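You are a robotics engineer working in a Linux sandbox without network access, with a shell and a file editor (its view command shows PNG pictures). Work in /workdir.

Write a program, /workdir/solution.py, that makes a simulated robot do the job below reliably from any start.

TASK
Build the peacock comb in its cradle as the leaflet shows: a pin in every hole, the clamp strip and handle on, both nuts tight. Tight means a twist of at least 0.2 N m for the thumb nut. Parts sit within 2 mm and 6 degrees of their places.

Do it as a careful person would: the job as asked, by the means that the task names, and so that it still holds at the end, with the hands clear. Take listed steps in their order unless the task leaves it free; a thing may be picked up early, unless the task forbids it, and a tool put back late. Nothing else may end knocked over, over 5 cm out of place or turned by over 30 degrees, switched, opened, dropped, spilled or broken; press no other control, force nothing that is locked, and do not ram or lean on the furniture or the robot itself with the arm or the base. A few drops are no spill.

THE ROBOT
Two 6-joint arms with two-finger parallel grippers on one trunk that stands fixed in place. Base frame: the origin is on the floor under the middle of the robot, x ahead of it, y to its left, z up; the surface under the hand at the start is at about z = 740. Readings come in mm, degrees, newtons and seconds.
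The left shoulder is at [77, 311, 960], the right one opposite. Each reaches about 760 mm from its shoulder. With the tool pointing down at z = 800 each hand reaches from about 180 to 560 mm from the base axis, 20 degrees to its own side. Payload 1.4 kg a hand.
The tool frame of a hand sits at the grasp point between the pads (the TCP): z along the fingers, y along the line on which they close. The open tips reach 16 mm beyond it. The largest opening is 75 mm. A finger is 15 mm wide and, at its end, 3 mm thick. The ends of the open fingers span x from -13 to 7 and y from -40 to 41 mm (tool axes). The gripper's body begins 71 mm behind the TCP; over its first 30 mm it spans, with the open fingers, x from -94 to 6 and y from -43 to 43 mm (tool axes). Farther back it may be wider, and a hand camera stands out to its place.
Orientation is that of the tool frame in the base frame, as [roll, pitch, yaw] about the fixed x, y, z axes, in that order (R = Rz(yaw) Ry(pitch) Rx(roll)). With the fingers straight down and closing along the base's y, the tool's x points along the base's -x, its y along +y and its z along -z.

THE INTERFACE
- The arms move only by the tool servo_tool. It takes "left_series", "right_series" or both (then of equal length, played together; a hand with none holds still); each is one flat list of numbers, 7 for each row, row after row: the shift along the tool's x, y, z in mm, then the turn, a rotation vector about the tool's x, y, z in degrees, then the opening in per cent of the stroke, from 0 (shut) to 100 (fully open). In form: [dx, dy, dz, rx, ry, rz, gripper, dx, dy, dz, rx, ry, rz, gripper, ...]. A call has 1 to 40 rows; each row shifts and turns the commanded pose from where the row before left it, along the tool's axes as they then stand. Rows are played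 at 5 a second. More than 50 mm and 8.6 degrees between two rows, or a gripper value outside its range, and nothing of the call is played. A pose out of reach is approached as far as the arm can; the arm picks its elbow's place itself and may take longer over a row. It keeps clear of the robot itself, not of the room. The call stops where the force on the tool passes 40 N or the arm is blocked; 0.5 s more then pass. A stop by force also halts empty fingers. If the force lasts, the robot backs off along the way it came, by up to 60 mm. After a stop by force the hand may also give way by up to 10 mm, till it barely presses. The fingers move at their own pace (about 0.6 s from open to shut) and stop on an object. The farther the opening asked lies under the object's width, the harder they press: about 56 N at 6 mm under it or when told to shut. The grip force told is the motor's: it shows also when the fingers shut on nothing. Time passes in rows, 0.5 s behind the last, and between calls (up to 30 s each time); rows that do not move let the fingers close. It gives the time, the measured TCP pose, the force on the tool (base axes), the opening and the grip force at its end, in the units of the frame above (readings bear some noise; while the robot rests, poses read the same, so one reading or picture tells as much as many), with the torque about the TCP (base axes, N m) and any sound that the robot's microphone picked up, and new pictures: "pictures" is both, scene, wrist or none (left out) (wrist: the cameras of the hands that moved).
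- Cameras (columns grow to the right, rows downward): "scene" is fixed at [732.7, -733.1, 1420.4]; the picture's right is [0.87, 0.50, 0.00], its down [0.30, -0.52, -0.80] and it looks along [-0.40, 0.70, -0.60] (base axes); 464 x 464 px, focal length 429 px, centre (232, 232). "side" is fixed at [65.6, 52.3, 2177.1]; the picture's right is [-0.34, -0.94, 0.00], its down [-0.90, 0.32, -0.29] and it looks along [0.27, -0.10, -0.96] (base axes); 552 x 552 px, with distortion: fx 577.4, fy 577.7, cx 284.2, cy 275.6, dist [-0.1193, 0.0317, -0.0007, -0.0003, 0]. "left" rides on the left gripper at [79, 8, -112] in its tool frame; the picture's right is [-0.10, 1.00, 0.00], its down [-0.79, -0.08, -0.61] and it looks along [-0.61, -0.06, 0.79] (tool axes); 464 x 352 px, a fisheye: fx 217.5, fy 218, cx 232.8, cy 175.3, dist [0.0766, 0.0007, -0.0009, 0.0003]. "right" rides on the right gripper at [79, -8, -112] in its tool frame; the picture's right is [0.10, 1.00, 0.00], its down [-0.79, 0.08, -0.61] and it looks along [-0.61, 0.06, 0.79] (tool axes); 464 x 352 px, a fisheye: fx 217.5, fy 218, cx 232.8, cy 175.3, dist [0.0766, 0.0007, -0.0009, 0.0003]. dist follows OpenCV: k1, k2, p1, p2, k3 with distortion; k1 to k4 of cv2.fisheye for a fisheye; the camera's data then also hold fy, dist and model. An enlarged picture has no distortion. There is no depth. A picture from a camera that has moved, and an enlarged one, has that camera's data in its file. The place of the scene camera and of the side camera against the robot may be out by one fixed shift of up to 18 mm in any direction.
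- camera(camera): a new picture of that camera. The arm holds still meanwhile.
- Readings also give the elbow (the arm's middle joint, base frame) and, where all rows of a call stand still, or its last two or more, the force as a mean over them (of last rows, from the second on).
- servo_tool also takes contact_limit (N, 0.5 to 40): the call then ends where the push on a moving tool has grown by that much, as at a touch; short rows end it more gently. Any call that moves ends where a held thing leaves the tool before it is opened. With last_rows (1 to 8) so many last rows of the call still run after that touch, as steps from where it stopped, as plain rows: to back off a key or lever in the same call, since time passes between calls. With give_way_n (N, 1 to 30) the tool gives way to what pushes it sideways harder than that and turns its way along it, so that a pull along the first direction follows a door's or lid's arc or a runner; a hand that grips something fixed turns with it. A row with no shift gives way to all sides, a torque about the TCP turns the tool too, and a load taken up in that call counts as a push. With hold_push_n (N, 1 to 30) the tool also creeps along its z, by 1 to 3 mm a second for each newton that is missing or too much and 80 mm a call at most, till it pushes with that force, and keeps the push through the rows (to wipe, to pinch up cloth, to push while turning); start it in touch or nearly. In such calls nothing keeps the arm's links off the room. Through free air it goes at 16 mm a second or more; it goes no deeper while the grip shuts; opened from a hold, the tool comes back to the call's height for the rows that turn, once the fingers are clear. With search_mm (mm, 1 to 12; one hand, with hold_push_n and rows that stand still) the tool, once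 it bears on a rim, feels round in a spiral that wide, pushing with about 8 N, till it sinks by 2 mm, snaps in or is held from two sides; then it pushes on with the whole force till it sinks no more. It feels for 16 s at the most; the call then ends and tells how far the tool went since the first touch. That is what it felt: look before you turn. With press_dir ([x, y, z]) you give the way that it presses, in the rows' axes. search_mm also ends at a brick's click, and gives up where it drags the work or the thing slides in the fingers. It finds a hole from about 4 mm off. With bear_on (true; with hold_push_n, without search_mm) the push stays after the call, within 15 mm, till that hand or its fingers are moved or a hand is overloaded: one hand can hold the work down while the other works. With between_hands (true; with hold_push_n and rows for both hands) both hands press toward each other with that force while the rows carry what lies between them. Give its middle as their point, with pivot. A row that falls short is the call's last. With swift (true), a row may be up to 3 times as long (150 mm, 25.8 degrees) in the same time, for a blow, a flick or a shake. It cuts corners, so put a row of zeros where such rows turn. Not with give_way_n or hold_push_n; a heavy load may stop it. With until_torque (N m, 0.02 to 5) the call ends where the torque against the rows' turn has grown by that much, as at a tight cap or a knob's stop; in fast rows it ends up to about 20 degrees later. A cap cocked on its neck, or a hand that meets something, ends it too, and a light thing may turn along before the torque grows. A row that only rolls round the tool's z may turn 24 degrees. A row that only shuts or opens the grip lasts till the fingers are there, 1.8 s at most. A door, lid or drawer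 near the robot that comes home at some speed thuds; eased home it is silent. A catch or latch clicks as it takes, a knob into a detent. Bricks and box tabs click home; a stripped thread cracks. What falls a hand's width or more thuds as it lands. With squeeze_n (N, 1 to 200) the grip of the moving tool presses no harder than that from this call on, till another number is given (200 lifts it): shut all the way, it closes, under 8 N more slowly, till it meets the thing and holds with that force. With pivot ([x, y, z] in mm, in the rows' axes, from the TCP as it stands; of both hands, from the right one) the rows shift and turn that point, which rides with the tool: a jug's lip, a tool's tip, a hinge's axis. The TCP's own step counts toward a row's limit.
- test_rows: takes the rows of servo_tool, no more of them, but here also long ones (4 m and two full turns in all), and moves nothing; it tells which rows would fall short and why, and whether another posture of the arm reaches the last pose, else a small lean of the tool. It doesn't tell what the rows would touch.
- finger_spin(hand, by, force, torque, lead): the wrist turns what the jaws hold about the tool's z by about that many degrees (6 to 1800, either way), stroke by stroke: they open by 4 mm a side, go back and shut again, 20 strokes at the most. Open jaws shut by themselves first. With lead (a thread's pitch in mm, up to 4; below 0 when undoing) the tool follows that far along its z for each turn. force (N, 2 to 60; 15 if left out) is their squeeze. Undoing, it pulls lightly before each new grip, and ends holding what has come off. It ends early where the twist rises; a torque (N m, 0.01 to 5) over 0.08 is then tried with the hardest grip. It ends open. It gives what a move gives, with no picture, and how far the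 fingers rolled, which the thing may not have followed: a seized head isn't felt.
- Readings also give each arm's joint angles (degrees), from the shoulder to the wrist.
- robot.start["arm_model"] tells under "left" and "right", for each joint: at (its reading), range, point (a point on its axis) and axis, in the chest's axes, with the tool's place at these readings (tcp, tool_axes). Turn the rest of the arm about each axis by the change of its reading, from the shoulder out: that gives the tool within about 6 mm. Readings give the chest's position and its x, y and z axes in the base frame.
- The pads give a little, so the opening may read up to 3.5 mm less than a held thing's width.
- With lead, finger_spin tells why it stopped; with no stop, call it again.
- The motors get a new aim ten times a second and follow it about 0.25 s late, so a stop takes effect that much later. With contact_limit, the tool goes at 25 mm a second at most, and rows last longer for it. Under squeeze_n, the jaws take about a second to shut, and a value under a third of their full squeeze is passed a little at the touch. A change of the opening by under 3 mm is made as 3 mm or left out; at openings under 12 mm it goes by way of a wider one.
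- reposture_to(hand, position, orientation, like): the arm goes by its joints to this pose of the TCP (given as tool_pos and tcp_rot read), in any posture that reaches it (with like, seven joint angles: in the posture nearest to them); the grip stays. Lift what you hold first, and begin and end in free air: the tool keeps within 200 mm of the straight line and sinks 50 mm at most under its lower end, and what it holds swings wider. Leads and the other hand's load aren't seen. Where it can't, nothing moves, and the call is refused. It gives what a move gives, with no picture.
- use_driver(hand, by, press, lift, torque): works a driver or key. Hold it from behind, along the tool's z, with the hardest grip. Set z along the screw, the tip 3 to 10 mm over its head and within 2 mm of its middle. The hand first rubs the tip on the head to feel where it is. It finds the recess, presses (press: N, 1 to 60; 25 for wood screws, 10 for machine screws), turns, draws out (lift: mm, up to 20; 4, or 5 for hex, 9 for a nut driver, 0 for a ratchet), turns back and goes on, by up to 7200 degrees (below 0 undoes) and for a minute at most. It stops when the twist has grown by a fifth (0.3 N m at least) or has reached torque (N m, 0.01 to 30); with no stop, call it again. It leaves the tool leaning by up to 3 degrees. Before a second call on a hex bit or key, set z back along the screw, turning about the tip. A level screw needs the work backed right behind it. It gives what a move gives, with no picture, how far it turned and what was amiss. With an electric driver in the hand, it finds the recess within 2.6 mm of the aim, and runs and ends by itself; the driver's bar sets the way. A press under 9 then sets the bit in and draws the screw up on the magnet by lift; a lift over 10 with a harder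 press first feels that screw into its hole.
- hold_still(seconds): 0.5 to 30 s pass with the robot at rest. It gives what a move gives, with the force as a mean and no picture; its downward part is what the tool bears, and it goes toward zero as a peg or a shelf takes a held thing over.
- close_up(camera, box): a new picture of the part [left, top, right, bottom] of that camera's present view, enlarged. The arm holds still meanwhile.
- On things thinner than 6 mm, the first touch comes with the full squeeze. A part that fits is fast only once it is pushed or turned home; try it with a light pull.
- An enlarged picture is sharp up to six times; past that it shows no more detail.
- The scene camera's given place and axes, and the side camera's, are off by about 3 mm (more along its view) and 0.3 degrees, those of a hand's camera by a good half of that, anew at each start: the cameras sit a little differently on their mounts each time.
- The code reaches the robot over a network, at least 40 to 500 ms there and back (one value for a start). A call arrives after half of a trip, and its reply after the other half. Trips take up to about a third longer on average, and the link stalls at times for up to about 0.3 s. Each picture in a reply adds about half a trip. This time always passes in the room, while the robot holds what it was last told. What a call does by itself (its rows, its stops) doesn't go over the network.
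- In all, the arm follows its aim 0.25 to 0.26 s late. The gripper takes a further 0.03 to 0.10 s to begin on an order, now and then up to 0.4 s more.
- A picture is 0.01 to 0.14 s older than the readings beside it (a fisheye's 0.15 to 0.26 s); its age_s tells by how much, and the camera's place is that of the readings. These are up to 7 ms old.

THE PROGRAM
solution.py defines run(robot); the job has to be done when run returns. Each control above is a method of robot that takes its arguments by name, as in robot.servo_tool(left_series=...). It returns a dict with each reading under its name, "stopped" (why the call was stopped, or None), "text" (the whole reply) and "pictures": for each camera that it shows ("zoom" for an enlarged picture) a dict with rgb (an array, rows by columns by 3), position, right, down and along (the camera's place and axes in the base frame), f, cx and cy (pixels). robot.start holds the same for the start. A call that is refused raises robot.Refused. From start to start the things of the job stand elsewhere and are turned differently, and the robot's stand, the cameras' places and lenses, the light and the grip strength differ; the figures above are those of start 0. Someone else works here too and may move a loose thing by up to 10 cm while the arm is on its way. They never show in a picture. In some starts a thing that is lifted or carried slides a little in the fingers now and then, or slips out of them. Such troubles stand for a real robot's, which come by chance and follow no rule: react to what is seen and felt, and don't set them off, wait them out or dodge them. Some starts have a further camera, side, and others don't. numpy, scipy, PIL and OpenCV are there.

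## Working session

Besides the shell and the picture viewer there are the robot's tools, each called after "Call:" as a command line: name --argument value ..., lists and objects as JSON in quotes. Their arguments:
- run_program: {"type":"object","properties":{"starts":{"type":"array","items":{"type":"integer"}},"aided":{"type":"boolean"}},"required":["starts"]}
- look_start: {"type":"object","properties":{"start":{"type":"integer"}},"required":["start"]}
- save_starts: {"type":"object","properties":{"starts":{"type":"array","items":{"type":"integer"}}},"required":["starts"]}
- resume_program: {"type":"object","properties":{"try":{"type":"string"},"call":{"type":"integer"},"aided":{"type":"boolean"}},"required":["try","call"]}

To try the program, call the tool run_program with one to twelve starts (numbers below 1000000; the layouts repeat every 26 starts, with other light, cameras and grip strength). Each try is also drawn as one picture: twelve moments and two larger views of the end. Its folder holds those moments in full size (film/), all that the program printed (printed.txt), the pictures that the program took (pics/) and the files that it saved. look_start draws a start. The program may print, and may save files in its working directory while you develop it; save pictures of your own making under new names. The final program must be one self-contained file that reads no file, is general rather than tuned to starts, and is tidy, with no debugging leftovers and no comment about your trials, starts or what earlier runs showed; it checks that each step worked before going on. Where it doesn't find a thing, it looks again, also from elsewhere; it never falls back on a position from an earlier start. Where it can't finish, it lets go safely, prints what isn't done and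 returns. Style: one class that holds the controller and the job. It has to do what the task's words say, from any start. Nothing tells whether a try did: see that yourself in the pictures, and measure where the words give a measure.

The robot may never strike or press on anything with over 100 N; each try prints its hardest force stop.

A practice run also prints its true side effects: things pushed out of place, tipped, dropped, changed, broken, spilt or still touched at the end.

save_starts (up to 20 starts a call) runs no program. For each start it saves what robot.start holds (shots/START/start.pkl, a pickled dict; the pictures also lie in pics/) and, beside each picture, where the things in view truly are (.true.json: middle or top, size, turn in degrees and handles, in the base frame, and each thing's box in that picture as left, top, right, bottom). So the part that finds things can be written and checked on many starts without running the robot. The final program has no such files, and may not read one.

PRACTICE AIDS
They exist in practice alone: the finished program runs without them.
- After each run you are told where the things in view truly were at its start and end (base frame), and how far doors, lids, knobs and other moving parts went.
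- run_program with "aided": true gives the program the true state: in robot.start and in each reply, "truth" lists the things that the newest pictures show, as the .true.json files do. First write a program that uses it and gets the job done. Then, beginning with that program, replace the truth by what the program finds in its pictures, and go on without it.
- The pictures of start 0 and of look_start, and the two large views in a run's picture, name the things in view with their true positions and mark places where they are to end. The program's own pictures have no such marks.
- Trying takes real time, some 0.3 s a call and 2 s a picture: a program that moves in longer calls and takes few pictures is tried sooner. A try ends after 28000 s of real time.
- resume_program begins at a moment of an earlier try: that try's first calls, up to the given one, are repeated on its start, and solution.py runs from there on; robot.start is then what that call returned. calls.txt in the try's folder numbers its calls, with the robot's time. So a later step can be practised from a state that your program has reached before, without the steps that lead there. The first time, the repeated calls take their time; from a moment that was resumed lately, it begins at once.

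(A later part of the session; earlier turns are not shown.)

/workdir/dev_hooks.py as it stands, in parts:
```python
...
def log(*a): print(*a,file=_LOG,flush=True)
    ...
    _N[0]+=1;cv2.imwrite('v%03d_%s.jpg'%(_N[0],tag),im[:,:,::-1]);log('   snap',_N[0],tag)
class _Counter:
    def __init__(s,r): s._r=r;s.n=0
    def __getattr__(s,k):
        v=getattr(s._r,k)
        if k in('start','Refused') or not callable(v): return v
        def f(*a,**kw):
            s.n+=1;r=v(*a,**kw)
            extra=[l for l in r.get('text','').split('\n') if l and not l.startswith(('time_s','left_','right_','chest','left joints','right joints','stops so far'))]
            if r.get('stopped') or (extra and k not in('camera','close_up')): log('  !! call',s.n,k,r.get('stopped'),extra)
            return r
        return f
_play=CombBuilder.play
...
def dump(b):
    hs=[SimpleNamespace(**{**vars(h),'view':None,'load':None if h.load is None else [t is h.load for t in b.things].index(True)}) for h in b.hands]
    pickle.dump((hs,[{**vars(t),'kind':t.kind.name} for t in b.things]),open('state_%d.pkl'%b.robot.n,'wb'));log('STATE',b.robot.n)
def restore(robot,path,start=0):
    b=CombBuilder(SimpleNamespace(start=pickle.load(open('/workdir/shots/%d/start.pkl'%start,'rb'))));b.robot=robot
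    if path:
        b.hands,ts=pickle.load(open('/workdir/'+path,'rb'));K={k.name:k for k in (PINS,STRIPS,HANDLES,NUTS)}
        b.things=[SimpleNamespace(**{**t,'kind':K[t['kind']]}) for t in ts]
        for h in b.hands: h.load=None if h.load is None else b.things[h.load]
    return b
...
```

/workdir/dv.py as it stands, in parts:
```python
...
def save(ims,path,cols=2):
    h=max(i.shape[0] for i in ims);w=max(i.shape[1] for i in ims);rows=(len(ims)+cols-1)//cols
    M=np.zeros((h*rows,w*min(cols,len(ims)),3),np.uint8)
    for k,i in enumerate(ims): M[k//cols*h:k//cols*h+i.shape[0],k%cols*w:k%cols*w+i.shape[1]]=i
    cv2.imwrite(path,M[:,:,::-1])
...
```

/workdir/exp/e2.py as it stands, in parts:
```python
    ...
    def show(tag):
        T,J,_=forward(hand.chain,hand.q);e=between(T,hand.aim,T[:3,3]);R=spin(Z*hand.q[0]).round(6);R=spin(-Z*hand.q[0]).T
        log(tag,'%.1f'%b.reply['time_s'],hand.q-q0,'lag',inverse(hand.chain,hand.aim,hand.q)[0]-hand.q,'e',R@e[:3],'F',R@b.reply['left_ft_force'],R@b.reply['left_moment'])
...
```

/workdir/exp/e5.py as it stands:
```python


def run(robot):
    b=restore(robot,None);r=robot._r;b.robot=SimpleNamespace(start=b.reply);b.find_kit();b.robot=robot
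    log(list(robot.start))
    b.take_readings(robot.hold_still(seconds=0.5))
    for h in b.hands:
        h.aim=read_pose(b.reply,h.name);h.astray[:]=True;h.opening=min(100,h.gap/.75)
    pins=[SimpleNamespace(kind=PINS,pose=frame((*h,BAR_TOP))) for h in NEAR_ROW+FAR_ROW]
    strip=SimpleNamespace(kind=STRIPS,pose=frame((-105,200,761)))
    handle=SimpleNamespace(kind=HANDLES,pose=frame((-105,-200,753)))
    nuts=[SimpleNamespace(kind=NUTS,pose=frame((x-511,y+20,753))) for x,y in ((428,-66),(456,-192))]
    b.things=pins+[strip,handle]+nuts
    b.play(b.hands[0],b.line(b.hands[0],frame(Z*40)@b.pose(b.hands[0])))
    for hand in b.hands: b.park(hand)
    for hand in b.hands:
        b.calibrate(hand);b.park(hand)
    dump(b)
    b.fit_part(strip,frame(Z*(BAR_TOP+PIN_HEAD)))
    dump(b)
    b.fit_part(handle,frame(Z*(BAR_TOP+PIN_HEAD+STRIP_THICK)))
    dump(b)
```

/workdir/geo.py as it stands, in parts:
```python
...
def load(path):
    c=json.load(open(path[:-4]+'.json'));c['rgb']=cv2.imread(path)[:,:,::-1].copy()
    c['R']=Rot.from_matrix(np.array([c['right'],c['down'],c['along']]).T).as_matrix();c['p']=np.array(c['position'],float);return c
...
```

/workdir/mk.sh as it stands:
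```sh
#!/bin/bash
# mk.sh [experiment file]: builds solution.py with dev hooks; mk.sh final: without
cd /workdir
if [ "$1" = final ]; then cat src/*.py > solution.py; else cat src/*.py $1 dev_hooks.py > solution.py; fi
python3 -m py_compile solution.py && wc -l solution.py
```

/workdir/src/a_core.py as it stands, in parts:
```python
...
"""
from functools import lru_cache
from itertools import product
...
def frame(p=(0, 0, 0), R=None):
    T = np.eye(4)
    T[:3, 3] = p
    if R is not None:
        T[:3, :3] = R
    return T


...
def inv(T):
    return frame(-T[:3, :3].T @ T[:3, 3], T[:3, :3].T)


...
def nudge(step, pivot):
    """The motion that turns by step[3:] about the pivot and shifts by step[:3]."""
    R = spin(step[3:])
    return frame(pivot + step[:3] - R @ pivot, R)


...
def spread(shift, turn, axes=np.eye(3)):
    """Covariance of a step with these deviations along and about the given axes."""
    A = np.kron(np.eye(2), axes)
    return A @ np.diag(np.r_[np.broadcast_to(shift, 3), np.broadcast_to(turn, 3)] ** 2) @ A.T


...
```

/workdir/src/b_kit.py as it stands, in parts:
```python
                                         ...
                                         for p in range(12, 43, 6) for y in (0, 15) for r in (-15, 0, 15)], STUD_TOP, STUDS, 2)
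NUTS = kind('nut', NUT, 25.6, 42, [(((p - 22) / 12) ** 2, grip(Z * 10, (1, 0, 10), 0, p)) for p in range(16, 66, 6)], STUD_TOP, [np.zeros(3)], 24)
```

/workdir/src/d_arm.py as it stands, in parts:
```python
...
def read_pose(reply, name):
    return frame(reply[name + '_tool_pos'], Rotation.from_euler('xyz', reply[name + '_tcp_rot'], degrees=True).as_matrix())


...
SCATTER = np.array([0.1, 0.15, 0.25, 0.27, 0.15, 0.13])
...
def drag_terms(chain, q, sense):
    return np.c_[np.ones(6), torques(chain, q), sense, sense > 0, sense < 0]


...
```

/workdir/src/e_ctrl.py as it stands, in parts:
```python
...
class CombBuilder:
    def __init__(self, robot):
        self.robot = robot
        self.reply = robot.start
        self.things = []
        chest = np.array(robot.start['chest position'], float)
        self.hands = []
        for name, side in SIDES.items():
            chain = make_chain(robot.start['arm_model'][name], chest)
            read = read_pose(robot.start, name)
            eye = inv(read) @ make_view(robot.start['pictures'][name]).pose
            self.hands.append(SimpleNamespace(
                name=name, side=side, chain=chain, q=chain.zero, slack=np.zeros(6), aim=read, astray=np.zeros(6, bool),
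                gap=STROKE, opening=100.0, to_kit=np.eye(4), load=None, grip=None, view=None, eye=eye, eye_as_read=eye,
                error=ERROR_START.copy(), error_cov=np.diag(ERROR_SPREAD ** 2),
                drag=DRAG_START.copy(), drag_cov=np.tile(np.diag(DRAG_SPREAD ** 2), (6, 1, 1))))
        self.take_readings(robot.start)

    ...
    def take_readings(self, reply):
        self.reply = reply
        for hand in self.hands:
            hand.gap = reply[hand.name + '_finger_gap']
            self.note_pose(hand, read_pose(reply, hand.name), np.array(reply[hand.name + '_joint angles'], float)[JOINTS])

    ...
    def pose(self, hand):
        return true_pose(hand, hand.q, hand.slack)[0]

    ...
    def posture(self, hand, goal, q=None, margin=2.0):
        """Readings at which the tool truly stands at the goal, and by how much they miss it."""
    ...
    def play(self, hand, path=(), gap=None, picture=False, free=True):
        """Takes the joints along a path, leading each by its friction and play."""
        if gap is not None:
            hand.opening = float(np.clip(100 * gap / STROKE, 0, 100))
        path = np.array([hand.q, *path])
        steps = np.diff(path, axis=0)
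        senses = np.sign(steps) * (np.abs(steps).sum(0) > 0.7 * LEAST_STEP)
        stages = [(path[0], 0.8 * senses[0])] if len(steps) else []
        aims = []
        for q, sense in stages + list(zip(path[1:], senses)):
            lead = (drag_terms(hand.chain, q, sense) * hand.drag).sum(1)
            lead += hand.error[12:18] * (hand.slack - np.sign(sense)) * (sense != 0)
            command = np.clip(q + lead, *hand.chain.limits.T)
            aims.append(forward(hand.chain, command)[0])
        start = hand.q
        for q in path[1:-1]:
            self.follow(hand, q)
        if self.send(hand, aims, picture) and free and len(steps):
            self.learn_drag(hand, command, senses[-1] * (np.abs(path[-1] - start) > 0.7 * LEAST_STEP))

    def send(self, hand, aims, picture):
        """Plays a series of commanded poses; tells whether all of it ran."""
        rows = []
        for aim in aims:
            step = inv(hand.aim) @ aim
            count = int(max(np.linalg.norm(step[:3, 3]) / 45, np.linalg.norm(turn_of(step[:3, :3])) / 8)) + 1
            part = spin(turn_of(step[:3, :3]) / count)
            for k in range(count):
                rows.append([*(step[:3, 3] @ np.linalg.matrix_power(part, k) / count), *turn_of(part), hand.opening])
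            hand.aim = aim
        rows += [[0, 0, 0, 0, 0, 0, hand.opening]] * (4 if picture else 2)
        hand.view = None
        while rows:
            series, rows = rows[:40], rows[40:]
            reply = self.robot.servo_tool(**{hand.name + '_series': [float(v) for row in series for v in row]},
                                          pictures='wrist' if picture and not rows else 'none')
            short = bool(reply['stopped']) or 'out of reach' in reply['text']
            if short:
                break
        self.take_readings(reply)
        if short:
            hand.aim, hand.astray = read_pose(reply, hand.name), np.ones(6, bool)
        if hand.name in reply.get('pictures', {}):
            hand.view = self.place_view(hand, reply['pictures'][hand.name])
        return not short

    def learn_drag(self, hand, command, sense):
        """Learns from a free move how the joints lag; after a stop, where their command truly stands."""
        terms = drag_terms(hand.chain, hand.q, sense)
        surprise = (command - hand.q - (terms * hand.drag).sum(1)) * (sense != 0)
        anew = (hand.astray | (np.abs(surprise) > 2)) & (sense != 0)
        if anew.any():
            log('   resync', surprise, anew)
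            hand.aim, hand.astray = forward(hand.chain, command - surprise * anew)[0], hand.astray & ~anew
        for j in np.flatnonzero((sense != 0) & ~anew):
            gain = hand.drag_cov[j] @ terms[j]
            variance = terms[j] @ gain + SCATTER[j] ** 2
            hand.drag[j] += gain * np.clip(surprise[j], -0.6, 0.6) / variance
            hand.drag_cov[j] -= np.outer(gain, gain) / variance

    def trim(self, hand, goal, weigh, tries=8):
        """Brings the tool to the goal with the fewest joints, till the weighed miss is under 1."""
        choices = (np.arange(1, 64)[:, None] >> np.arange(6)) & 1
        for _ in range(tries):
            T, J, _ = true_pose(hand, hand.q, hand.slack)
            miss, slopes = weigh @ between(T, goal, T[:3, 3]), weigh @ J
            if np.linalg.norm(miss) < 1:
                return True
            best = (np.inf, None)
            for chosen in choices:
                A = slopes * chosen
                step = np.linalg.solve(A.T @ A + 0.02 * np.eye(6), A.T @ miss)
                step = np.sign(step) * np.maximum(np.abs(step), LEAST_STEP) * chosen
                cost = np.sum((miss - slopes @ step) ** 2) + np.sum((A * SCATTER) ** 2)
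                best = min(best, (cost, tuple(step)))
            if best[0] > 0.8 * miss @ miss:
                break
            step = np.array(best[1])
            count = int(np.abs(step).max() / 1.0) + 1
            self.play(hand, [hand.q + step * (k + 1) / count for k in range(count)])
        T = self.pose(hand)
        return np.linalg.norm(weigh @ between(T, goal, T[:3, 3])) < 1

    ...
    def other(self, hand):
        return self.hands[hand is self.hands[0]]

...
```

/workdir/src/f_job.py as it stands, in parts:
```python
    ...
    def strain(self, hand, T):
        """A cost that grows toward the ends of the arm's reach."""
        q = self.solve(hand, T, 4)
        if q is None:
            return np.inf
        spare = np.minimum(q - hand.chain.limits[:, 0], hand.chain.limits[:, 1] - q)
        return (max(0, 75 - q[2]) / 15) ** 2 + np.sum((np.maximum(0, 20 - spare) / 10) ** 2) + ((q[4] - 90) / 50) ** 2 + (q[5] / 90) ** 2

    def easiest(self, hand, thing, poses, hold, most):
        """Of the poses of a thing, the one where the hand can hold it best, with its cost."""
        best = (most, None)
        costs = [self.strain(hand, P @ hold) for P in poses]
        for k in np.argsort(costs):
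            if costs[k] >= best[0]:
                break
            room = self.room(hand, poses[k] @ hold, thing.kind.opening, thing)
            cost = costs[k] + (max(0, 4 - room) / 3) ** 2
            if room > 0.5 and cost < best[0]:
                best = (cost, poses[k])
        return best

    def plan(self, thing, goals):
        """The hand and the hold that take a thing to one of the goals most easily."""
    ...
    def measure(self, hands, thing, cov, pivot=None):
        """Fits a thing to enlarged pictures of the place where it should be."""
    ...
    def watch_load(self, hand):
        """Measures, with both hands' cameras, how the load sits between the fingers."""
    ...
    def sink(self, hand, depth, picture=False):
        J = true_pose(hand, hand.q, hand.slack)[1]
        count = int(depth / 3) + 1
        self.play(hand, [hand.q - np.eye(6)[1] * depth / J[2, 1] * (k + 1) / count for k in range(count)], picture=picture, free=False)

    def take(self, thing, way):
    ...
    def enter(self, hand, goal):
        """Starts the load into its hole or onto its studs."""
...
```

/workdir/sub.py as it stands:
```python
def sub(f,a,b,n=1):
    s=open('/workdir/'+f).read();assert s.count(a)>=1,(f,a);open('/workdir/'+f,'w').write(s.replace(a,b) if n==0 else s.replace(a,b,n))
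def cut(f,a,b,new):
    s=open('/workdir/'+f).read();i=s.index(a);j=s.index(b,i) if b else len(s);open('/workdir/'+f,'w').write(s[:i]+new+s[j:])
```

Call:
run_program --starts '[0]'

```text
start 0: the program ran to its end; ended at 49 s after 15 calls; force stops 0; side effects: none; picture: runs/015_start0/film.png
truly, at the start (base frame, mm): comb pin middle [531.0, 180.0, 788.0], turned -90.0 degrees; comb pin middle [531.0, 222.0, 788.0], turned -90.0 degrees; comb pin middle [531.0, 264.0, 788.0], turned -90.0 degrees; comb pin middle [531.0, 306.0, 788.0], turned -90.0 degrees; comb pin middle [531.0, -220.0, 788.0], turned -90.0 degrees; comb pin middle [531.0, -262.0, 788.0], turned -90.0 degrees; comb pin middle [531.0, -304.0, 788.0], turned -90.0 degrees; comb pin middle [531.0, -346.0, 788.0], turned -90.0 degrees; clamp strip middle [406.0, 180.0, 765.0], turned -90.0 degrees; comb handle middle [406.0, -220.0, 775.0], turned -90.0 degrees; thumb nut middle [428.0, -66.0, 760.0], turned 125.0 degrees; thumb nut middle [456.0, -192.0, 760.0], turned -65.0 degrees
truly, at the end (base frame, mm): comb pin middle [531.0, 180.0, 788.0], turned -90.0 degrees; comb pin middle [531.0, 222.0, 788.0], turned -90.0 degrees; comb pin middle [531.0, 264.0, 788.0], turned -90.0 degrees; comb pin middle [531.0, 306.0, 788.0], turned -90.0 degrees; comb pin middle [531.0, -220.0, 788.0], turned -90.0 degrees; comb pin middle [531.0, -262.0, 788.0], turned -90.0 degrees; comb pin middle [531.0, -304.0, 788.0], turned -90.0 degrees; comb pin middle [531.0, -346.0, 788.0], turned -90.0 degrees; clamp strip middle [406.0, 180.0, 765.0], turned -90.0 degrees; comb handle middle [406.0, -220.0, 775.0], turned -90.0 degrees; thumb nut middle [428.0, -66.0, 760.0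], turned 125.0 degrees; thumb nut middle [456.0, -192.0, 760.0], turned -65.0 degrees; comb bar middle [511.0, -20.0, 821.0], turned -90.0 degrees; kit board middle [481.0, -20.0, 773.0], turned -90.0 degrees; leaflet middle [774.0, 61.0, 873.0], turned -90.0 degrees
```

```bash
cd /workdir && cut -c1-170 runs/015_start0/dev.txt | grep -v "^right_\|^chest"
```

```text
   surprise [-0.2  -0.42  0.06 -0.23  0.54 -0.08]
#1 l t8 rows 21 at [-132.3  118.   937.6] err [-2.3 -2.  -2.4 -0.1  0.8 -0.3] dq [ 64.   14.2  -2.  -26.9  -0.9  31.5] F [-2.5, 1.6, -1.0] [0.0, 0.05, -0.03] gap 75.1 0.0
   surprise [ 0.15 -0.07  0.24 -0.27 -0.15  0.  ]
#2 l t12 rows 15 at [-59.5 251.4 900.4] err [0.5 1.4 0.4 0.1 0.1 0.2] dq [-22.1 -13.5  33.2 -45.2   0.5  -0.1] F [3.4, -0.8, 0.1] [-0.02, 0.05, 0.01] gap 75.1 0.1
   surprise [-0.13 -0.42  0.3  -0.28  0.   -0.  ]
#3 l t17 rows 17 at [-151.    29.5  878.4] err [-1.  -0.5 -1.6  0.2  0.3 -0.1] dq [ 34.   34.2 -51.3  52.   -0.2   0. ] F [-2.9, 2.9, -1.1] [-0.05, -0.02, 0.02] gap 75.1 
time_s: 18.1
left_tool_pos: [364.9, 26.0, 888.2]
left_tcp_rot: [178.5, 4.1, 135.8]
left_ft_force: [0.7, -2.5, -0.7]
left_moment: [-0.08, 0.01, 0.07]
left_finger_gap: 75.1
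left_grasp_force: 0.1
left_joint angles: [42.6, 39.0, 0.0, 72.5, 64.3, 91.3, -1.6]
left_elbow: [197.0, 174.0, 1165.0]
q-cmd [ 0.2   1.2  -0.23 -0.57 -0.56  0.4 ] [-0.67 -3.97 -7.56 -0.12  0.69  0.18]
q-cmd [ 0.18  1.17 -0.22 -0.6  -0.55  0.43]
   surprise [ 0.2   0.08 -0.15  0.07 -0.04  0.13]
#6 l t23 rows 8 at [-129.5  121.5  939.8] err [ 0.5  1.5 -0.2  0.1 -0.   0.1] dq [-10.6 -19.9  18.   -8.9  -1.3   1.5] F [2.4, -2.4, -0.2] [0.07, 0.0, -0.02] gap 75.1 0.0
   surprise [ 0.03  0.35 -0.27  0.21 -0.    0.  ]
#7 l t27 rows 15 at [-60.2 250.7 901.1] err [-0.2  0.7  1.1  0.1 -0.3  0. ] dq [-21.7 -13.   32.9 -44.9  -0.    0.1] F [3.1, -1.2, 0.2] [0.02, 0.08, 0.0] gap 75.1 0.0
   surprise [-0.09 -0.03 -0.29  0.17  0.    0.  ]
#8 l t32 rows 17 at [-151.1   29.9  878.6] err [-1.1 -0.1 -1.4  0.   0.2 -0.2] dq [ 33.9  34.6 -51.8  52.5  -0.1   0.1] F [-1.1, 1.8, -0.5] [-0.03, 0.01, -0.04] gap 75.1 
time_s: 33.4
left_tool_pos: [373.0, 48.9, 909.5]
left_tcp_rot: [176.2, 4.8, 135.9]
left_ft_force: [3.9, -3.6, 0.9]
left_moment: [-0.06, 0.02, 0.03]
left_finger_gap: 75.1
left_grasp_force: 0.0
left_joint angles: [40.6, 35.4, 0.0, 73.6, 66.0, 93.5, -3.5]
left_elbow: [190.9, 188.1, 1174.8]
q-cmd [ 0.16  0.93 -0.67 -0.4  -0.35  0.58] [ 1.41 -4.55 -3.78 -0.45  0.1   0.37]
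q-cmd [ 0.14  0.92 -0.42 -0.44 -0.36  0.63]
   surprise [-0.11 -0.23  0.31 -0.32 -0.36 -0.01]
#11 l t38 rows 7 at [-129.8  120.2  940. ] err [ 0.2  0.2 -0.   0.4  0.  -0. ] dq [ -8.5 -16.2  16.6 -10.6  -3.5   3.4] F [2.7, -2.8, 0.8] [0.05, 0.0, -0.02] gap 75.1 0.1
   surprise [-0.05  0.23 -0.09  0.03  0.08  0.  ]
#12 l t42 rows 15 at [-60.2 249.5 901.1] err [-0.2 -0.5  1.1 -0.1 -0.2 -0.2] dq [-22.  -13.3  33.4 -45.3  -0.3  -0. ] F [2.6, -0.6, 0.6] [0.05, 0.05, 0.04] gap 75.1 0.0
   surprise [ 0.09  0.1  -0.5   0.41  0.    0.  ]
#13 l t48 rows 17 at [-150.5   30.4  878.5] err [-0.5  0.4 -1.5 -0.2  0.2  0. ] dq [ 33.8  34.5 -51.6  52.3   0.1   0.1] F [-3.4, 3.7, 0.1] [-0.05, -0.01, 0.02] gap 75.1 
dict_keys(['stopped', 'text', 'taken', 'pictures']) taken
```

```bash
cd /workdir && python3 - <<'E'
from sub import *
sub('src/e_ctrl.py',"astray=np.zeros(6, bool)","astray=False")
sub('src/e_ctrl.py','''        if short:
            hand.aim, hand.astray = read_pose(reply, hand.name), np.ones(6, bool)
''','''        hand.astray = hand.astray or short
''')
cut('src/e_ctrl.py',"    def learn_drag","    def trim",'''    def reset_aim(self, hand):
        """Sets the commanded pose anew, which a stop leaves unknown."""
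        hand.aim = read_pose(self.reply, hand.name)
        angles = Rotation.from_matrix(hand.aim[:3, :3]).as_euler('xyz', degrees=True)
        with suppress(self.robot.Refused):
            self.take_readings(self.robot.reposture_to(hand=hand.name, position=hand.aim[:3, 3].tolist(), orientation=angles.tolist(),
                                                       like=list(self.reply[hand.name + '_joint angles'])))
            hand.astray = bool(self.reply['stopped'])

    def learn_drag(self, hand, command, sense):
        """Learns from a free move how the joints lag."""
        terms = drag_terms(hand.chain, hand.q, sense)
        for j in np.flatnonzero(sense):
            gain = hand.drag_cov[j] @ terms[j]
            variance = terms[j] @ gain + SCATTER[j] ** 2
            surprise = np.clip(command[j] - hand.q[j] - terms[j] @ hand.drag[j], -0.6, 0.6)
            hand.drag[j] += gain * surprise / variance
            hand.drag_cov[j] -= np.outer(gain, gain) / variance

''')
sub('src/e_ctrl.py','''        if gap is not None:
            hand.opening''','''        if hand.astray:
            self.reset_aim(hand)
        if gap is not None:
            hand.opening''')
sub('src/a_core.py','from functools','from contextlib import suppress\nfrom functools')
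sub('src/f_job.py',"        costs = [self.strain(hand, P @ hold) for P in poses]","        costs = [self.strain(hand, frame(Z * 25) @ P @ hold) for P in poses]")
sub('exp/e5.py',"h.astray[:]=True","h.astray=True")
E
./mk.sh exp/e5.py; cat > show.sh <<'E'
#!/bin/bash
# show.sh RUN [from] [to] : compact log
d=$(ls -d /workdir/runs/$1_*); awk -v a=${2:-0} -v b=${3:-99999} '{ if (match($0,/#[0-9]+/)) n=substr($0,RSTART+1,RLENGTH-1)+0; if (n>=a && n<=b) print }' $d/dev.txt | grep -v "look#.*found 0.[4-9]" | sed 's/  */ /g; s/\[ /[/g; s/ \]/]/g; s/ rows / r/' | cut -c1-200
E
chmod +x show.sh
```

```text
1081 solution.py
```

Call:
resume_program --try "012_start0" --call 216

```text
start 0: the program ran to its end; ended at 521 s after 72 calls; force stops 0; side effects: none; picture: runs/016_start0/film.png
truly, at the start (base frame, mm): comb pin middle [531.0, 180.0, 788.0], turned -90.0 degrees; comb pin middle [531.0, 222.0, 788.0], turned -90.0 degrees; comb pin middle [531.0, 264.0, 788.0], turned -90.0 degrees; comb pin middle [531.0, 306.0, 788.0], turned -90.0 degrees; comb pin middle [531.0, -220.0, 788.0], turned -90.0 degrees; comb pin middle [531.0, -262.0, 788.0], turned -90.0 degrees; comb pin middle [531.0, -304.0, 788.0], turned -90.0 degrees; comb pin middle [531.0, -346.0, 788.0], turned -90.0 degrees; clamp strip middle [406.0, 180.0, 765.0], turned -90.0 degrees; comb handle middle [406.0, -220.0, 775.0], turned -90.0 degrees; thumb nut middle [428.0, -66.0, 760.0], turned 125.0 degrees; thumb nut middle [456.0, -192.0, 760.0], turned -65.0 degrees
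truly, at the end (base frame, mm): comb pin middle [500.0, 58.0, 790.0], turned -105.0 degrees; comb pin middle [500.0, 14.0, 790.0], turned -105.0 degrees; comb pin middle [522.0, -8.0, 790.0], turned -120.0 degrees; comb pin middle [522.0, 36.0, 790.0], turned -120.0 degrees; comb pin middle [499.0, -30.0, 790.0], turned -75.0 degrees; comb pin middle [499.0, -74.0, 790.0], turned -60.0 degrees; comb pin middle [521.0, -96.0, 790.0], turned -75.0 degrees; comb pin middle [521.0, -53.0, 790.0], turned -60.0 degrees; clamp strip middle [511.0, -20.0, 825.0], turned -90.0 degrees; comb handle middle [511.0, -20.0, 851.0], turned -90.0 degrees; thumb nut middle [428.0, -66.0, 760.0], turned 124.0 degrees; thumb nut middle [456.0, -192.0, 760.0], turned -65.0 degrees; comb bar middle [510.0, -20.0, 821.0], turned -90.0 degrees; kit board middle [481.0, -20.0, 773.0], turned -90.0 degrees; leaflet middle [774.0, 61.0, 873.0], turned -90.0 degrees
```

```bash
cd /workdir && ./show.sh 016 14
```

```text
fingers [0.67 0.64 0.1 -0.06 -0.39 -0.08] 0.5254250785671793
#16 r t417 r23 at [-219.2 -418.5 1000.5] err [0.8 0.6 0.5 -0. -0. 0.1] dq [-71.5 -37.7 20.3 8.7 -5.5 -20.9] F [1.4, -0.9, 0.4] [-0.04, 0.0, 0.0] gap 75.1 0.0
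STATE 16
PLAN strip right 4.552626232543413 [-0. 6.02 10.69] [0. -0.67 -0.74] [-0. 0.67 -0.74] [-0. 0.67 -0.74]
#17 r t427 r28 at [-106.7 193. 812.8] err [-1.7 -1. 1. -0.6 0.2 -0.2] dq [80.2 61.6 -40.1 -41.9 -20.6 -12.4] F [0.6, 0.4, 1.5] [-0.04, 0.02, -0.04] gap 54.0 0.1
 measure strip [-105.42 200.31 760.74] [-0.04 -0.14 179.95] moved [-0.42 0.31 -0.26 0.09 -0.03 -0.05] found 0.81 n 254 [0.07 1.15 0.15 0.12 0.29 0.05]
 snap 1 strip
#19 r t430 r2 at [-102.1 193.3 789.9] err [3.3 -1. 2.5 0.2 -0.1 -0.3] dq [-0.1 2.3 1.9 -4.9 -0.4 -0.] F [-0.6, 1.1, 1.6] [-0.03, 0.01, -0.01] gap 54.0 0.0
 measure strip [-105.52 200.61 760.59] [-0.21 0.02 179.99] moved [-0.1 0.31 -0.14 -0.11 -0.11 0.04] found 0.73 n 307 [0.11 0.11 0.14 0.08 0.26 0.06]
 snap 2 strip
#21 r t433 r4 at [-107.4 191.5 769.9] err [-1.9 -3.1 -2.4 -0.5 0.4 -0.] dq [0.4 1.7 0.8 -2.2 0.2 -0.1] F [-1.0, -1.8, 0.6] [0.0, 0.03, 0.04] gap 54.0 0.0
#22 r t435 r1 at [-104.7 193.9 771.3] err [0.7 -0.3 -0.3 0. -0.1 -0.1] dq [0. 0. 0. -0.9 0. 0.4] F [-0.7, -1.2, 1.0] [-0.05, 0.05, 0.01] gap 54.0 0.0
#23 r t437 r0 at [-103.2 195. 772.] err [1.5 1.1 0.7 0.3 -0.3 -0.1] dq F [0.7, 2.4, 1.6] [-0.11, 0.04, 0.03] gap 37.1 56.1
 grip [3.53 2.4 12.15] [-0.68 -0. -0.74]
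#24 r t439 r4 at [-105.3 192.6 788.6] err [-2. -2.4 -8.3 -0.7 0.6 0.] dq [-0. -2.5 -1.1 3.7 -0. -0.] F [-0.2, -0.5, -1.1] [0.03, 0.0, -0.01] gap 37.1 56.2
#25 r t445 r19 at [1.1 -2.1 869.] err [-1.2 3.5 -3.7 -0.2 0.6 -0.1] dq [-25.4 -11.6 0.6 24.6 -12.3 -26.4] F [0.8, 0.7, 1.0] [-0.06, 0.0, 0.01] gap 37.1 56.4
#26 l t451 r20 at [-128.4 118.1 967.9] err [-0.9 -0.7 -2.5 0.4 0.3 -0.1] dq [61.1 3.6 8.8 -36. -4.4 8.8] F [0.6, 0.3, 1.5] [0.03, 0.07, -0.03] gap 75.1 0.1
 measure strip [0.63 4.65 857.97] [1.58 -0.29 179.83] moved [2.34 1.1 0.91 0.39 0.3 -0.13] found 0.63 n 584 [0.12 0.09 0.11 0.05 0.29 0.07]
 snap 3 strip
 grip [2.08 0.08 12.22] [-0.67 -0.01 -0.74]
 miss 7.80106987640095
#29 r t454 r2 at [1.7 -7.2 861.8] err [-0.3 -1.3 -1.2 -0.2 0.1 -0.] dq [-0.7 0.8 0. 0. -1.1 -0.4] F [-5.0, -1.1, -0.1] [-0.02, -0.03, -0.04] gap 37.1 56.3
#30 r t456 r1 at [0.9 -7.2 861.8] err [-0.3 -0.7 -0.3 -0.3 0. -0.1] dq [0. 0. 0. 0. -0.3 0.] F [-3.4, -1.1, -1.0] [0.0, -0.05, 0.01] gap 37.1 55.9
 miss 1.2491460708545374
 measure strip [0.97 0.56 851.46] [3.35 -0.93 179.78] moved [-0.04 0.03 -0.07 -0.04 0.17 0.] found 0.71 n 612 [0.12 0.08 0.09 0.05 0.29 0.06]
 snap 4 strip
 grip [2.1 0.12 12.29] [-0.67 -0.01 -0.74]
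#34 r t460 r5 at [-0.7 -6.7 849.9] err [0.5 0.6 1.2 0.1 -0.3 0.1] dq [0. 1.5 0. 0. 0. 0.] F [-1.9, -1.0, 0.9] [0.0, -0.01, 0.0] gap 37.1 55.9
 measure strip [-1.12 0.14 839.45] [4.77 -0.18 179.73] moved [0.07 0.01 0.1 0.04 -0.21 -0.03] found 0.69 n 615 [0.12 0.07 0.1 0.05 0.29 0.06]
 snap 5 strip
 grip [2.02 0.05 12.22] [-0.67 -0.01 -0.74]
#37 r t464 r5 at [-0.2 -6.3 831.6] err [-0.1 0.4 0.4 0.2 0.3 -0.1] dq [0.4 -1.2 6.8 -8.1 1.3 -0.4] F [4.4, 0.6, 0.3] [-0.06, 0.11, 0.04] gap 37.1 55.5
 measure strip [-0.04 0.4 820.9] [0.48 -0.02 179.93] moved [0. -0.07 -0.23 -0.12 0.02 0.05] found 0.61 n 567 [0.12 0.07 0.11 0.06 0.28 0.06]
 snap 6 strip
 grip [2.23 0.04 12.35] [-0.67 -0.01 -0.74]
#40 r t467 r0 at [-0.6 -6.9 830.4] err [-0.5 -0.6 -1.1 0. -0. 0.1] dq F [3.9, 0.5, -0.3] [0.01, 0.07, 0.0] gap 54.2 0.0
#41 r t470 r3 at [0.4 -6.2 867.8] err [1. 0.6 -2.6 -0. 0.1 -0.1] dq [-0. -2.4 -4.9 7.4 -0. -0.] F [-1.0, -0.5, -1.5] [0.02, -0.09, -0.01] gap 54.2 0.1
 measure strip [-0.1 0.04 820.8] [1.09 -0.01 179.85] moved [-0.06 -0.36 -0.1 -0.01 0.39 -0.08] found 0.67 n 582 [0.07 0.22 0.09 0.07 0.4 0.05]
 snap 7 strip
STATE 43
PLAN handle right 2.152326788239307 [1.42 2.44 39.29] [-0.24 -0.41 -0.88] [0.24 0.41 -0.88] [0.24 0.41 -0.88]
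#44 r t478 r23 at [-109.4 -200.5 832.5] err [-3. 1.9 0.1 -0. 0.2 0.] dq [-13.3 -35.6 61.9 -24.5 16.9 -20.6] F [0.2, -1.5, 1.7] [0.0, 0.04, 0.03] gap 42.1 0.1
 measure handle [-104.96 -200.55 753.06] [-0.32 0.24 -179.79] moved [0.04 -0.55 0.06 0.15 0.2 0.21] found 0.38 n 436 [0.14 0.3 0.26 0.2 0.21 0.1]
 snap 8 handle
#46 r t481 r2 at [-107.5 -202.1 807.6] err [-1.3 1. -0.8 0.1 0.2 0.1] dq [-0.7 4.2 1.5 -5.4 -0.5 -0.9] F [-0.4, -0.3, 1.1] [-0.03, 0.04, -0.02] gap 42.1 0.0
 measure handle [-105.1 -200.41 752.98] [-0.12 0.36 -179.93] moved [-0.14 0.14 -0.08 0.08 -0.13 -0.14] found 0.42 n 450 [0.13 0.33 0.25 0.19 0.2 0.09]
 snap 9 handle
#48 r t484 r3 at [-107.5 -203.8 792.6] err [-1. -0.8 -0.6 -0. 0.5 -0.] dq [-0.2 2.4 1.2 -4. 0. -0.] F [0.2, 0.4, 0.8] [-0.01, 0.04, 0.0] gap 42.1 0.0
#49 r t486 r1 at [-106.9 -202.6 793.3] err [0. 0.4 0.4 0.1 0. -0.1] dq [0. 0. 0. 0. -0.2 -0.9] F [0.0, 0.7, -0.4] [-0.01, 0.03, -0.05] gap 42.1 0.1
#50 r t488 r0 at [-106.1 -201.9 793.6] err [0.8 0.8 0.3 0.1 -0.2 -0.] dq F [-0.3, 1.2, 0.1] [0.08, 0.04, -0.07] gap 19.6 56.8
 grip [15.01 9.5 36.55] [-0.4 -0.26 -0.88]
#51 r t490 r4 at [-108.9 -202.7 816.1] err [-2.8 -0.8 -2.5 -0.2 0.9 -0.1] dq [-0. -4.1 -1.9 6.1 -0. -0.] F [0.8, 0.3, -2.7] [0.0, -0.01, -0.02] gap 19.6 55.7
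#52 r t497 r23 at [-1.9 -2.4 898.8] err [-1. -1.2 -3.1 -0.6 0.7 0.2] dq [22.1 26.1 -61. 27.3 8.6 21.4] F [-3.9, -3.2, -1.5] [0.04, -0.04, 0.04] gap 19.6 56.5
 measure handle [-0.59 -1.16 858.67] [-0.8 -1.17 -179.56] moved [0.79 0.38 0.43 -0.09 -0.17 0.32] found 0.46 n 833 [0.11 0.15 0.13 0.12 0.23 0.09]
 snap 10 handle
 grip [14.59 8.63 36.49] [-0.4 -0.26 -0.88]
 miss 8.093361730699247
#55 r t500 r1 at [-3.6 -3.2 889.4] err [-3.7 -2.2 -3.5 -0.5 1.1 0.1] dq [0. 0.8 0. -0.9 0. 0.4] F [-3.1, -2.2, -1.0] [-0.04, 0.04, -0.01] gap 19.6 55.7
#56 r t501 r2 at [-1.5 -2.2 890.3] err [-1.8 -1.5 -2.6 -0.4 0.6 -0.] dq [0. 0.3 -1.1 0. 0. 0.] F [-3.8, -2.6, -1.9] [-0.02, -0.03, 0.0] gap 19.6 56.1
#57 r t503 r1 at [-0.2 -1.8 894.8] err [-0.8 -0.9 1.3 -0.2 0.2 -0.] dq [0. 0. -0.6 0. 0. 0.] F [-1.4, -0.9, -0.1] [-0.04, 0.01, 0.0] gap 19.6 55.8
#58 r t505 r1 at [-1.5 -2. 892.5] err [-2. -1.6 -0.5 -0.2 0.5 0.] dq [0. 0.5 -0.4 0. -0.3 0.] F [-4.1, -3.2, -1.7] [-0.01, -0.05, -0.03] gap 19.6 56.5
#59 r t506 r1 at [0.4 -1.1 893.2] err [-0.3 -0.4 -0.1 -0.1 0.1 -0.1] dq [0. 0. 0. -0.6 0. 0.] F [1.5, 0.7, 0.7] [-0.03, 0.07, 0.0] gap 19.6 55.4
 miss 1.6758807833279157
 miss 1.6758807833279157
 miss 1.6758807833279157
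 measure handle [1.63 1.63 852.23] [-2.82 -0.8 -179.65] moved [-0. 0.61 -0.75 0.15 0.35 0.06] found 0.46 n 829 [0.12 0.15 0.13 0.12 0.24 0.09]
 snap 11 handle
 grip [14.33 8.79 37.41] [-0.39 -0.26 -0.88]
#63 r t511 r5 at [-0.5 -1.2 881.7] err [0.2 0.1 2.4 0.1 -0. 0.1] dq [0. 1.6 0. 0. 0. 0.] F [-3.1, -1.2, -1.4] [0.03, -0.06, -0.04] gap 19.6 56.3
 measure handle [-0.7 0.62 840.78] [-5.22 -1.26 -179.46] moved [-0.14 0.45 0.11 0.44 0.25 0.1] found 0.44 n 830 [0.11 0.16 0.14 0.13 0.23 0.09]
 snap 12 handle
 grip [13.86 8.89 37.46] [-0.39 -0.27 -0.88]
#66 r t515 r4 at [-1.6 -1.6 869.6] err [0.4 0.8 0. 0.5 0.5 0.] dq [0.4 -3.3 9.5 -9.6 1.4 0.4] F [3.3, 1.3, -0.4] [-0.01, 0.04, 0.04] gap 19.6 55.9
 measure handle [0.22 0.55 828.74] [0.07 -0.2 179.97] moved [0.15 -0.64 -0.06 -0.36 -0.49 -0.03] found 0.48 n 790 [0.11 0.15 0.14 0.13 0.23 0.1]
 snap 13 handle
 grip [14.48 8.77 37.28] [-0.39 -0.26 -0.88]
#69 r t517 r0 at [-2.3 -2.2 869.2] err [-0.8 -0.7 -0.4 -0.1 0.1 0.] dq F [2.5, 1.3, 0.3] [0.0, 0.03, -0.01] gap 41.6 0.0
#70 r t520 r3 at [-1.2 -1.3 907.6] err [1.2 0.9 -1.5 0.1 -0.1 0.] dq [-0. -1.5 -6.6 8.2 -0. -0.] F [0.5, 0.8, -2.0] [0.03, -0.05, 0.02] gap 41.6 0.0
 measure handle [0.35 0.18 828.39] [-0.2 0.06 179.78] moved [0.13 -0.38 -0.35 -0.17 -0.18 -0.19] found 0.46 n 772 [0.14 0.17 0.15 0.13 0.24 0.09]
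 snap 14 handle
STATE 72
```

```bash
cd /workdir && python3 - <<'E'
from PIL import Image
d='runs/016_start0/'
ims=[Image.open(d+f) for f in ('v002_strip.jpg','v008_handle.jpg','v009_handle.jpg','v004_strip.jpg','v011_handle.jpg','v014_handle.jpg')]
M=Image.new('RGB',(2320,1160+580))
M.paste(ims[0],(0,0));M.paste(ims[1],(580,0));M.paste(ims[2],(1160,0));M.paste(ims[3],(0,580));M.paste(ims[4],(1160,580));M.paste(ims[5],(0,1160))
M.resize((1856,1392)).save('tmp/m.png')
E
tail -3 runs/016_start0/calls.txt
```

```text
286 519.9 s servo_tool
287 520.4 s close_up
288 520.8 s close_up
```

View /workdir/tmp/m.png

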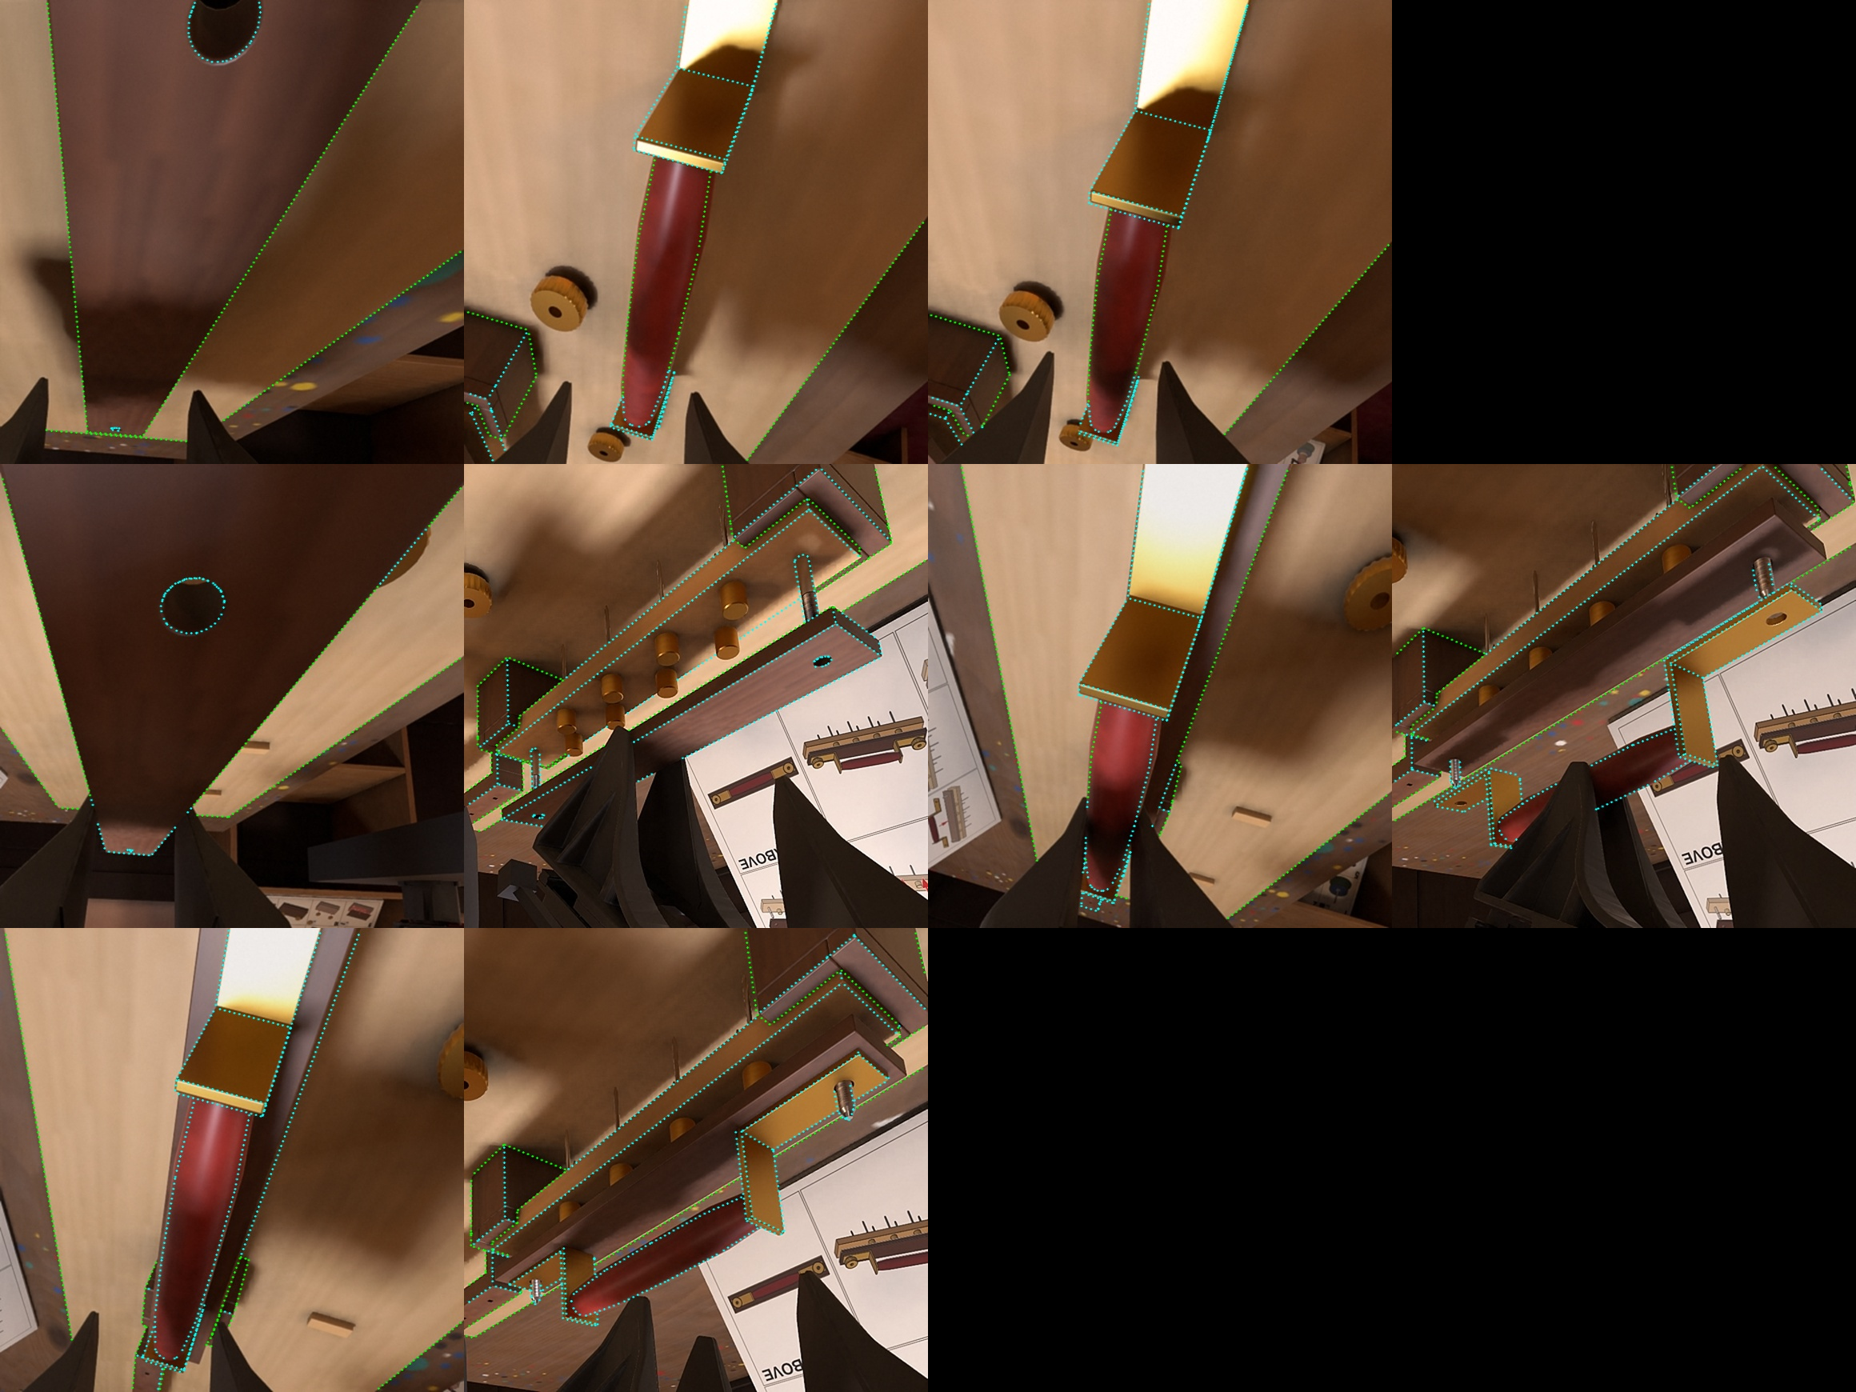

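```bash
cd /workdir && python3 - <<'E'
from sub import *
sub('src/b_kit.py',"grip(Z * 10, (1, 0, 10), 0, p)","grip(Z * 10, (1, 0, 11.5), 0, p)")
sub('dev_hooks.py',"            return r\n","""            for t in (r.get('truth') or {}).get('things',[]) if isinstance(r.get('truth'),dict) else r.get('truth') or []:
                if t['name'] in _TRUTH and k!='close_up': log('      TRUE',t['name'],t['centre'],t['yaw'],t['tilt'],t['foot_top_z'],{k:v for k,v in t.items() if k not in('name','centre','yaw','tilt','foot_top_z','size','box')})
            return r
""")
sub('dev_hooks.py',"class _Counter:","_TRUTH=[]\nclass _Counter:")
E
cat > exp/e7.py <<'E'


def run(robot):
    _TRUTH.append('thumb nut')
    b=restore(robot,'runs/016_start0/state_72.pkl');b.take_readings(robot.hold_still(seconds=0.5))
    nut=b.things[-1];goal=frame((0,-108,840))
    way=b.plan(nut,[goal]);h=way.hand
    log('PLAN',h.name,way.cost,way.hold[:3,2],(way.goal@way.hold)[:3,2])
    b.take(nut,way);b.enter(h,way.goal);dump(b)
    b.sink(h,4,True);b.watch_load(h);dump(b)
    axis=np.array([0,-108,0.])
    def arc(T,by,drop=0):
        n=int(abs(by)/6)+1;q=h.q;path=[]
        for s in np.arange(1,n+1)/n:
            q,m=b.posture(h,nudge(np.r_[0,0,-drop*s,0,0,by*s],axis)@T,q);path.append(q)
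            if m>1: log('MISS',m)
        return path
    T=frame((0,-108,h.load.pose[2,3]-1),way.goal[:3,:3])@inv(h.grip)
    b.play(h,arc(T,-50),picture=True,free=False);b.watch_load(h)
    T=nudge(np.r_[0,0,0,0,0,-50],axis)@T
    for k in range(5):
        grip=h.grip;h.load=None
        b.play(h,gap=42,picture=True)
        nut.pose=b.measure([h,b.other(h)],nut,spread((.7,.7,1),2)).pose
        b.play(h,arc(T,110),picture=True);T=nudge(np.r_[0,0,0,0,0,110],axis)@T
        b.play(h,gap=0,picture=True)
        b.play(h,arc(T,-110,0.5),picture=True,free=False);T=nudge(np.r_[0,0,-.5,0,0,-110],axis)@T
    b.play(h,gap=42,picture=True)
    nut.pose=b.measure([h,b.other(h)],nut,spread((.7,.7,1),2)).pose
    dump(b)
E
./mk.sh exp/e7.py
```

```text
1092 solution.py
```

Call:
resume_program --try "016_start0" --call 288 --aided true

```text
start 0: the program ran to its end; ended at 654 s after 58 calls; force stops 0; side effects: none; picture: runs/017_start0/film.png
truly, at the start (base frame, mm): comb pin middle [531.0, 180.0, 788.0], turned -90.0 degrees; comb pin middle [531.0, 222.0, 788.0], turned -90.0 degrees; comb pin middle [531.0, 264.0, 788.0], turned -90.0 degrees; comb pin middle [531.0, 306.0, 788.0], turned -90.0 degrees; comb pin middle [531.0, -220.0, 788.0], turned -90.0 degrees; comb pin middle [531.0, -262.0, 788.0], turned -90.0 degrees; comb pin middle [531.0, -304.0, 788.0], turned -90.0 degrees; comb pin middle [531.0, -346.0, 788.0], turned -90.0 degrees; clamp strip middle [406.0, 180.0, 765.0], turned -90.0 degrees; comb handle middle [406.0, -220.0, 775.0], turned -90.0 degrees; thumb nut middle [428.0, -66.0, 760.0], turned 125.0 degrees; thumb nut middle [456.0, -192.0, 760.0], turned -65.0 degrees
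truly, at the end (base frame, mm): comb pin middle [500.0, 57.0, 790.0], turned -105.0 degrees; comb pin middle [500.0, 13.0, 790.0], turned -105.0 degrees; comb pin middle [522.0, -9.0, 790.0], turned -119.0 degrees; comb pin middle [500.0, -31.0, 790.0], turned -75.0 degrees; comb pin middle [500.0, -75.0, 790.0], turned -60.0 degrees; comb pin middle [521.0, -53.0, 790.0], turned -60.0 degrees; clamp strip middle [511.0, -21.0, 825.0], turned -90.0 degrees; comb handle middle [511.0, -20.0, 851.0], turned -90.0 degrees; thumb nut middle [428.0, -66.0, 760.0], turned 124.0 degrees; thumb nut middle [511.0, -128.0, 844.0], turned 58.0 degrees; comb bar middle [511.0, -20.0, 821.0], turned -90.0 degrees; kit board middle [481.0, -20.0, 773.0], turned -90.0 degrees; leaflet middle [774.0, 61.0, 873.0], turned -90.0 degrees
```

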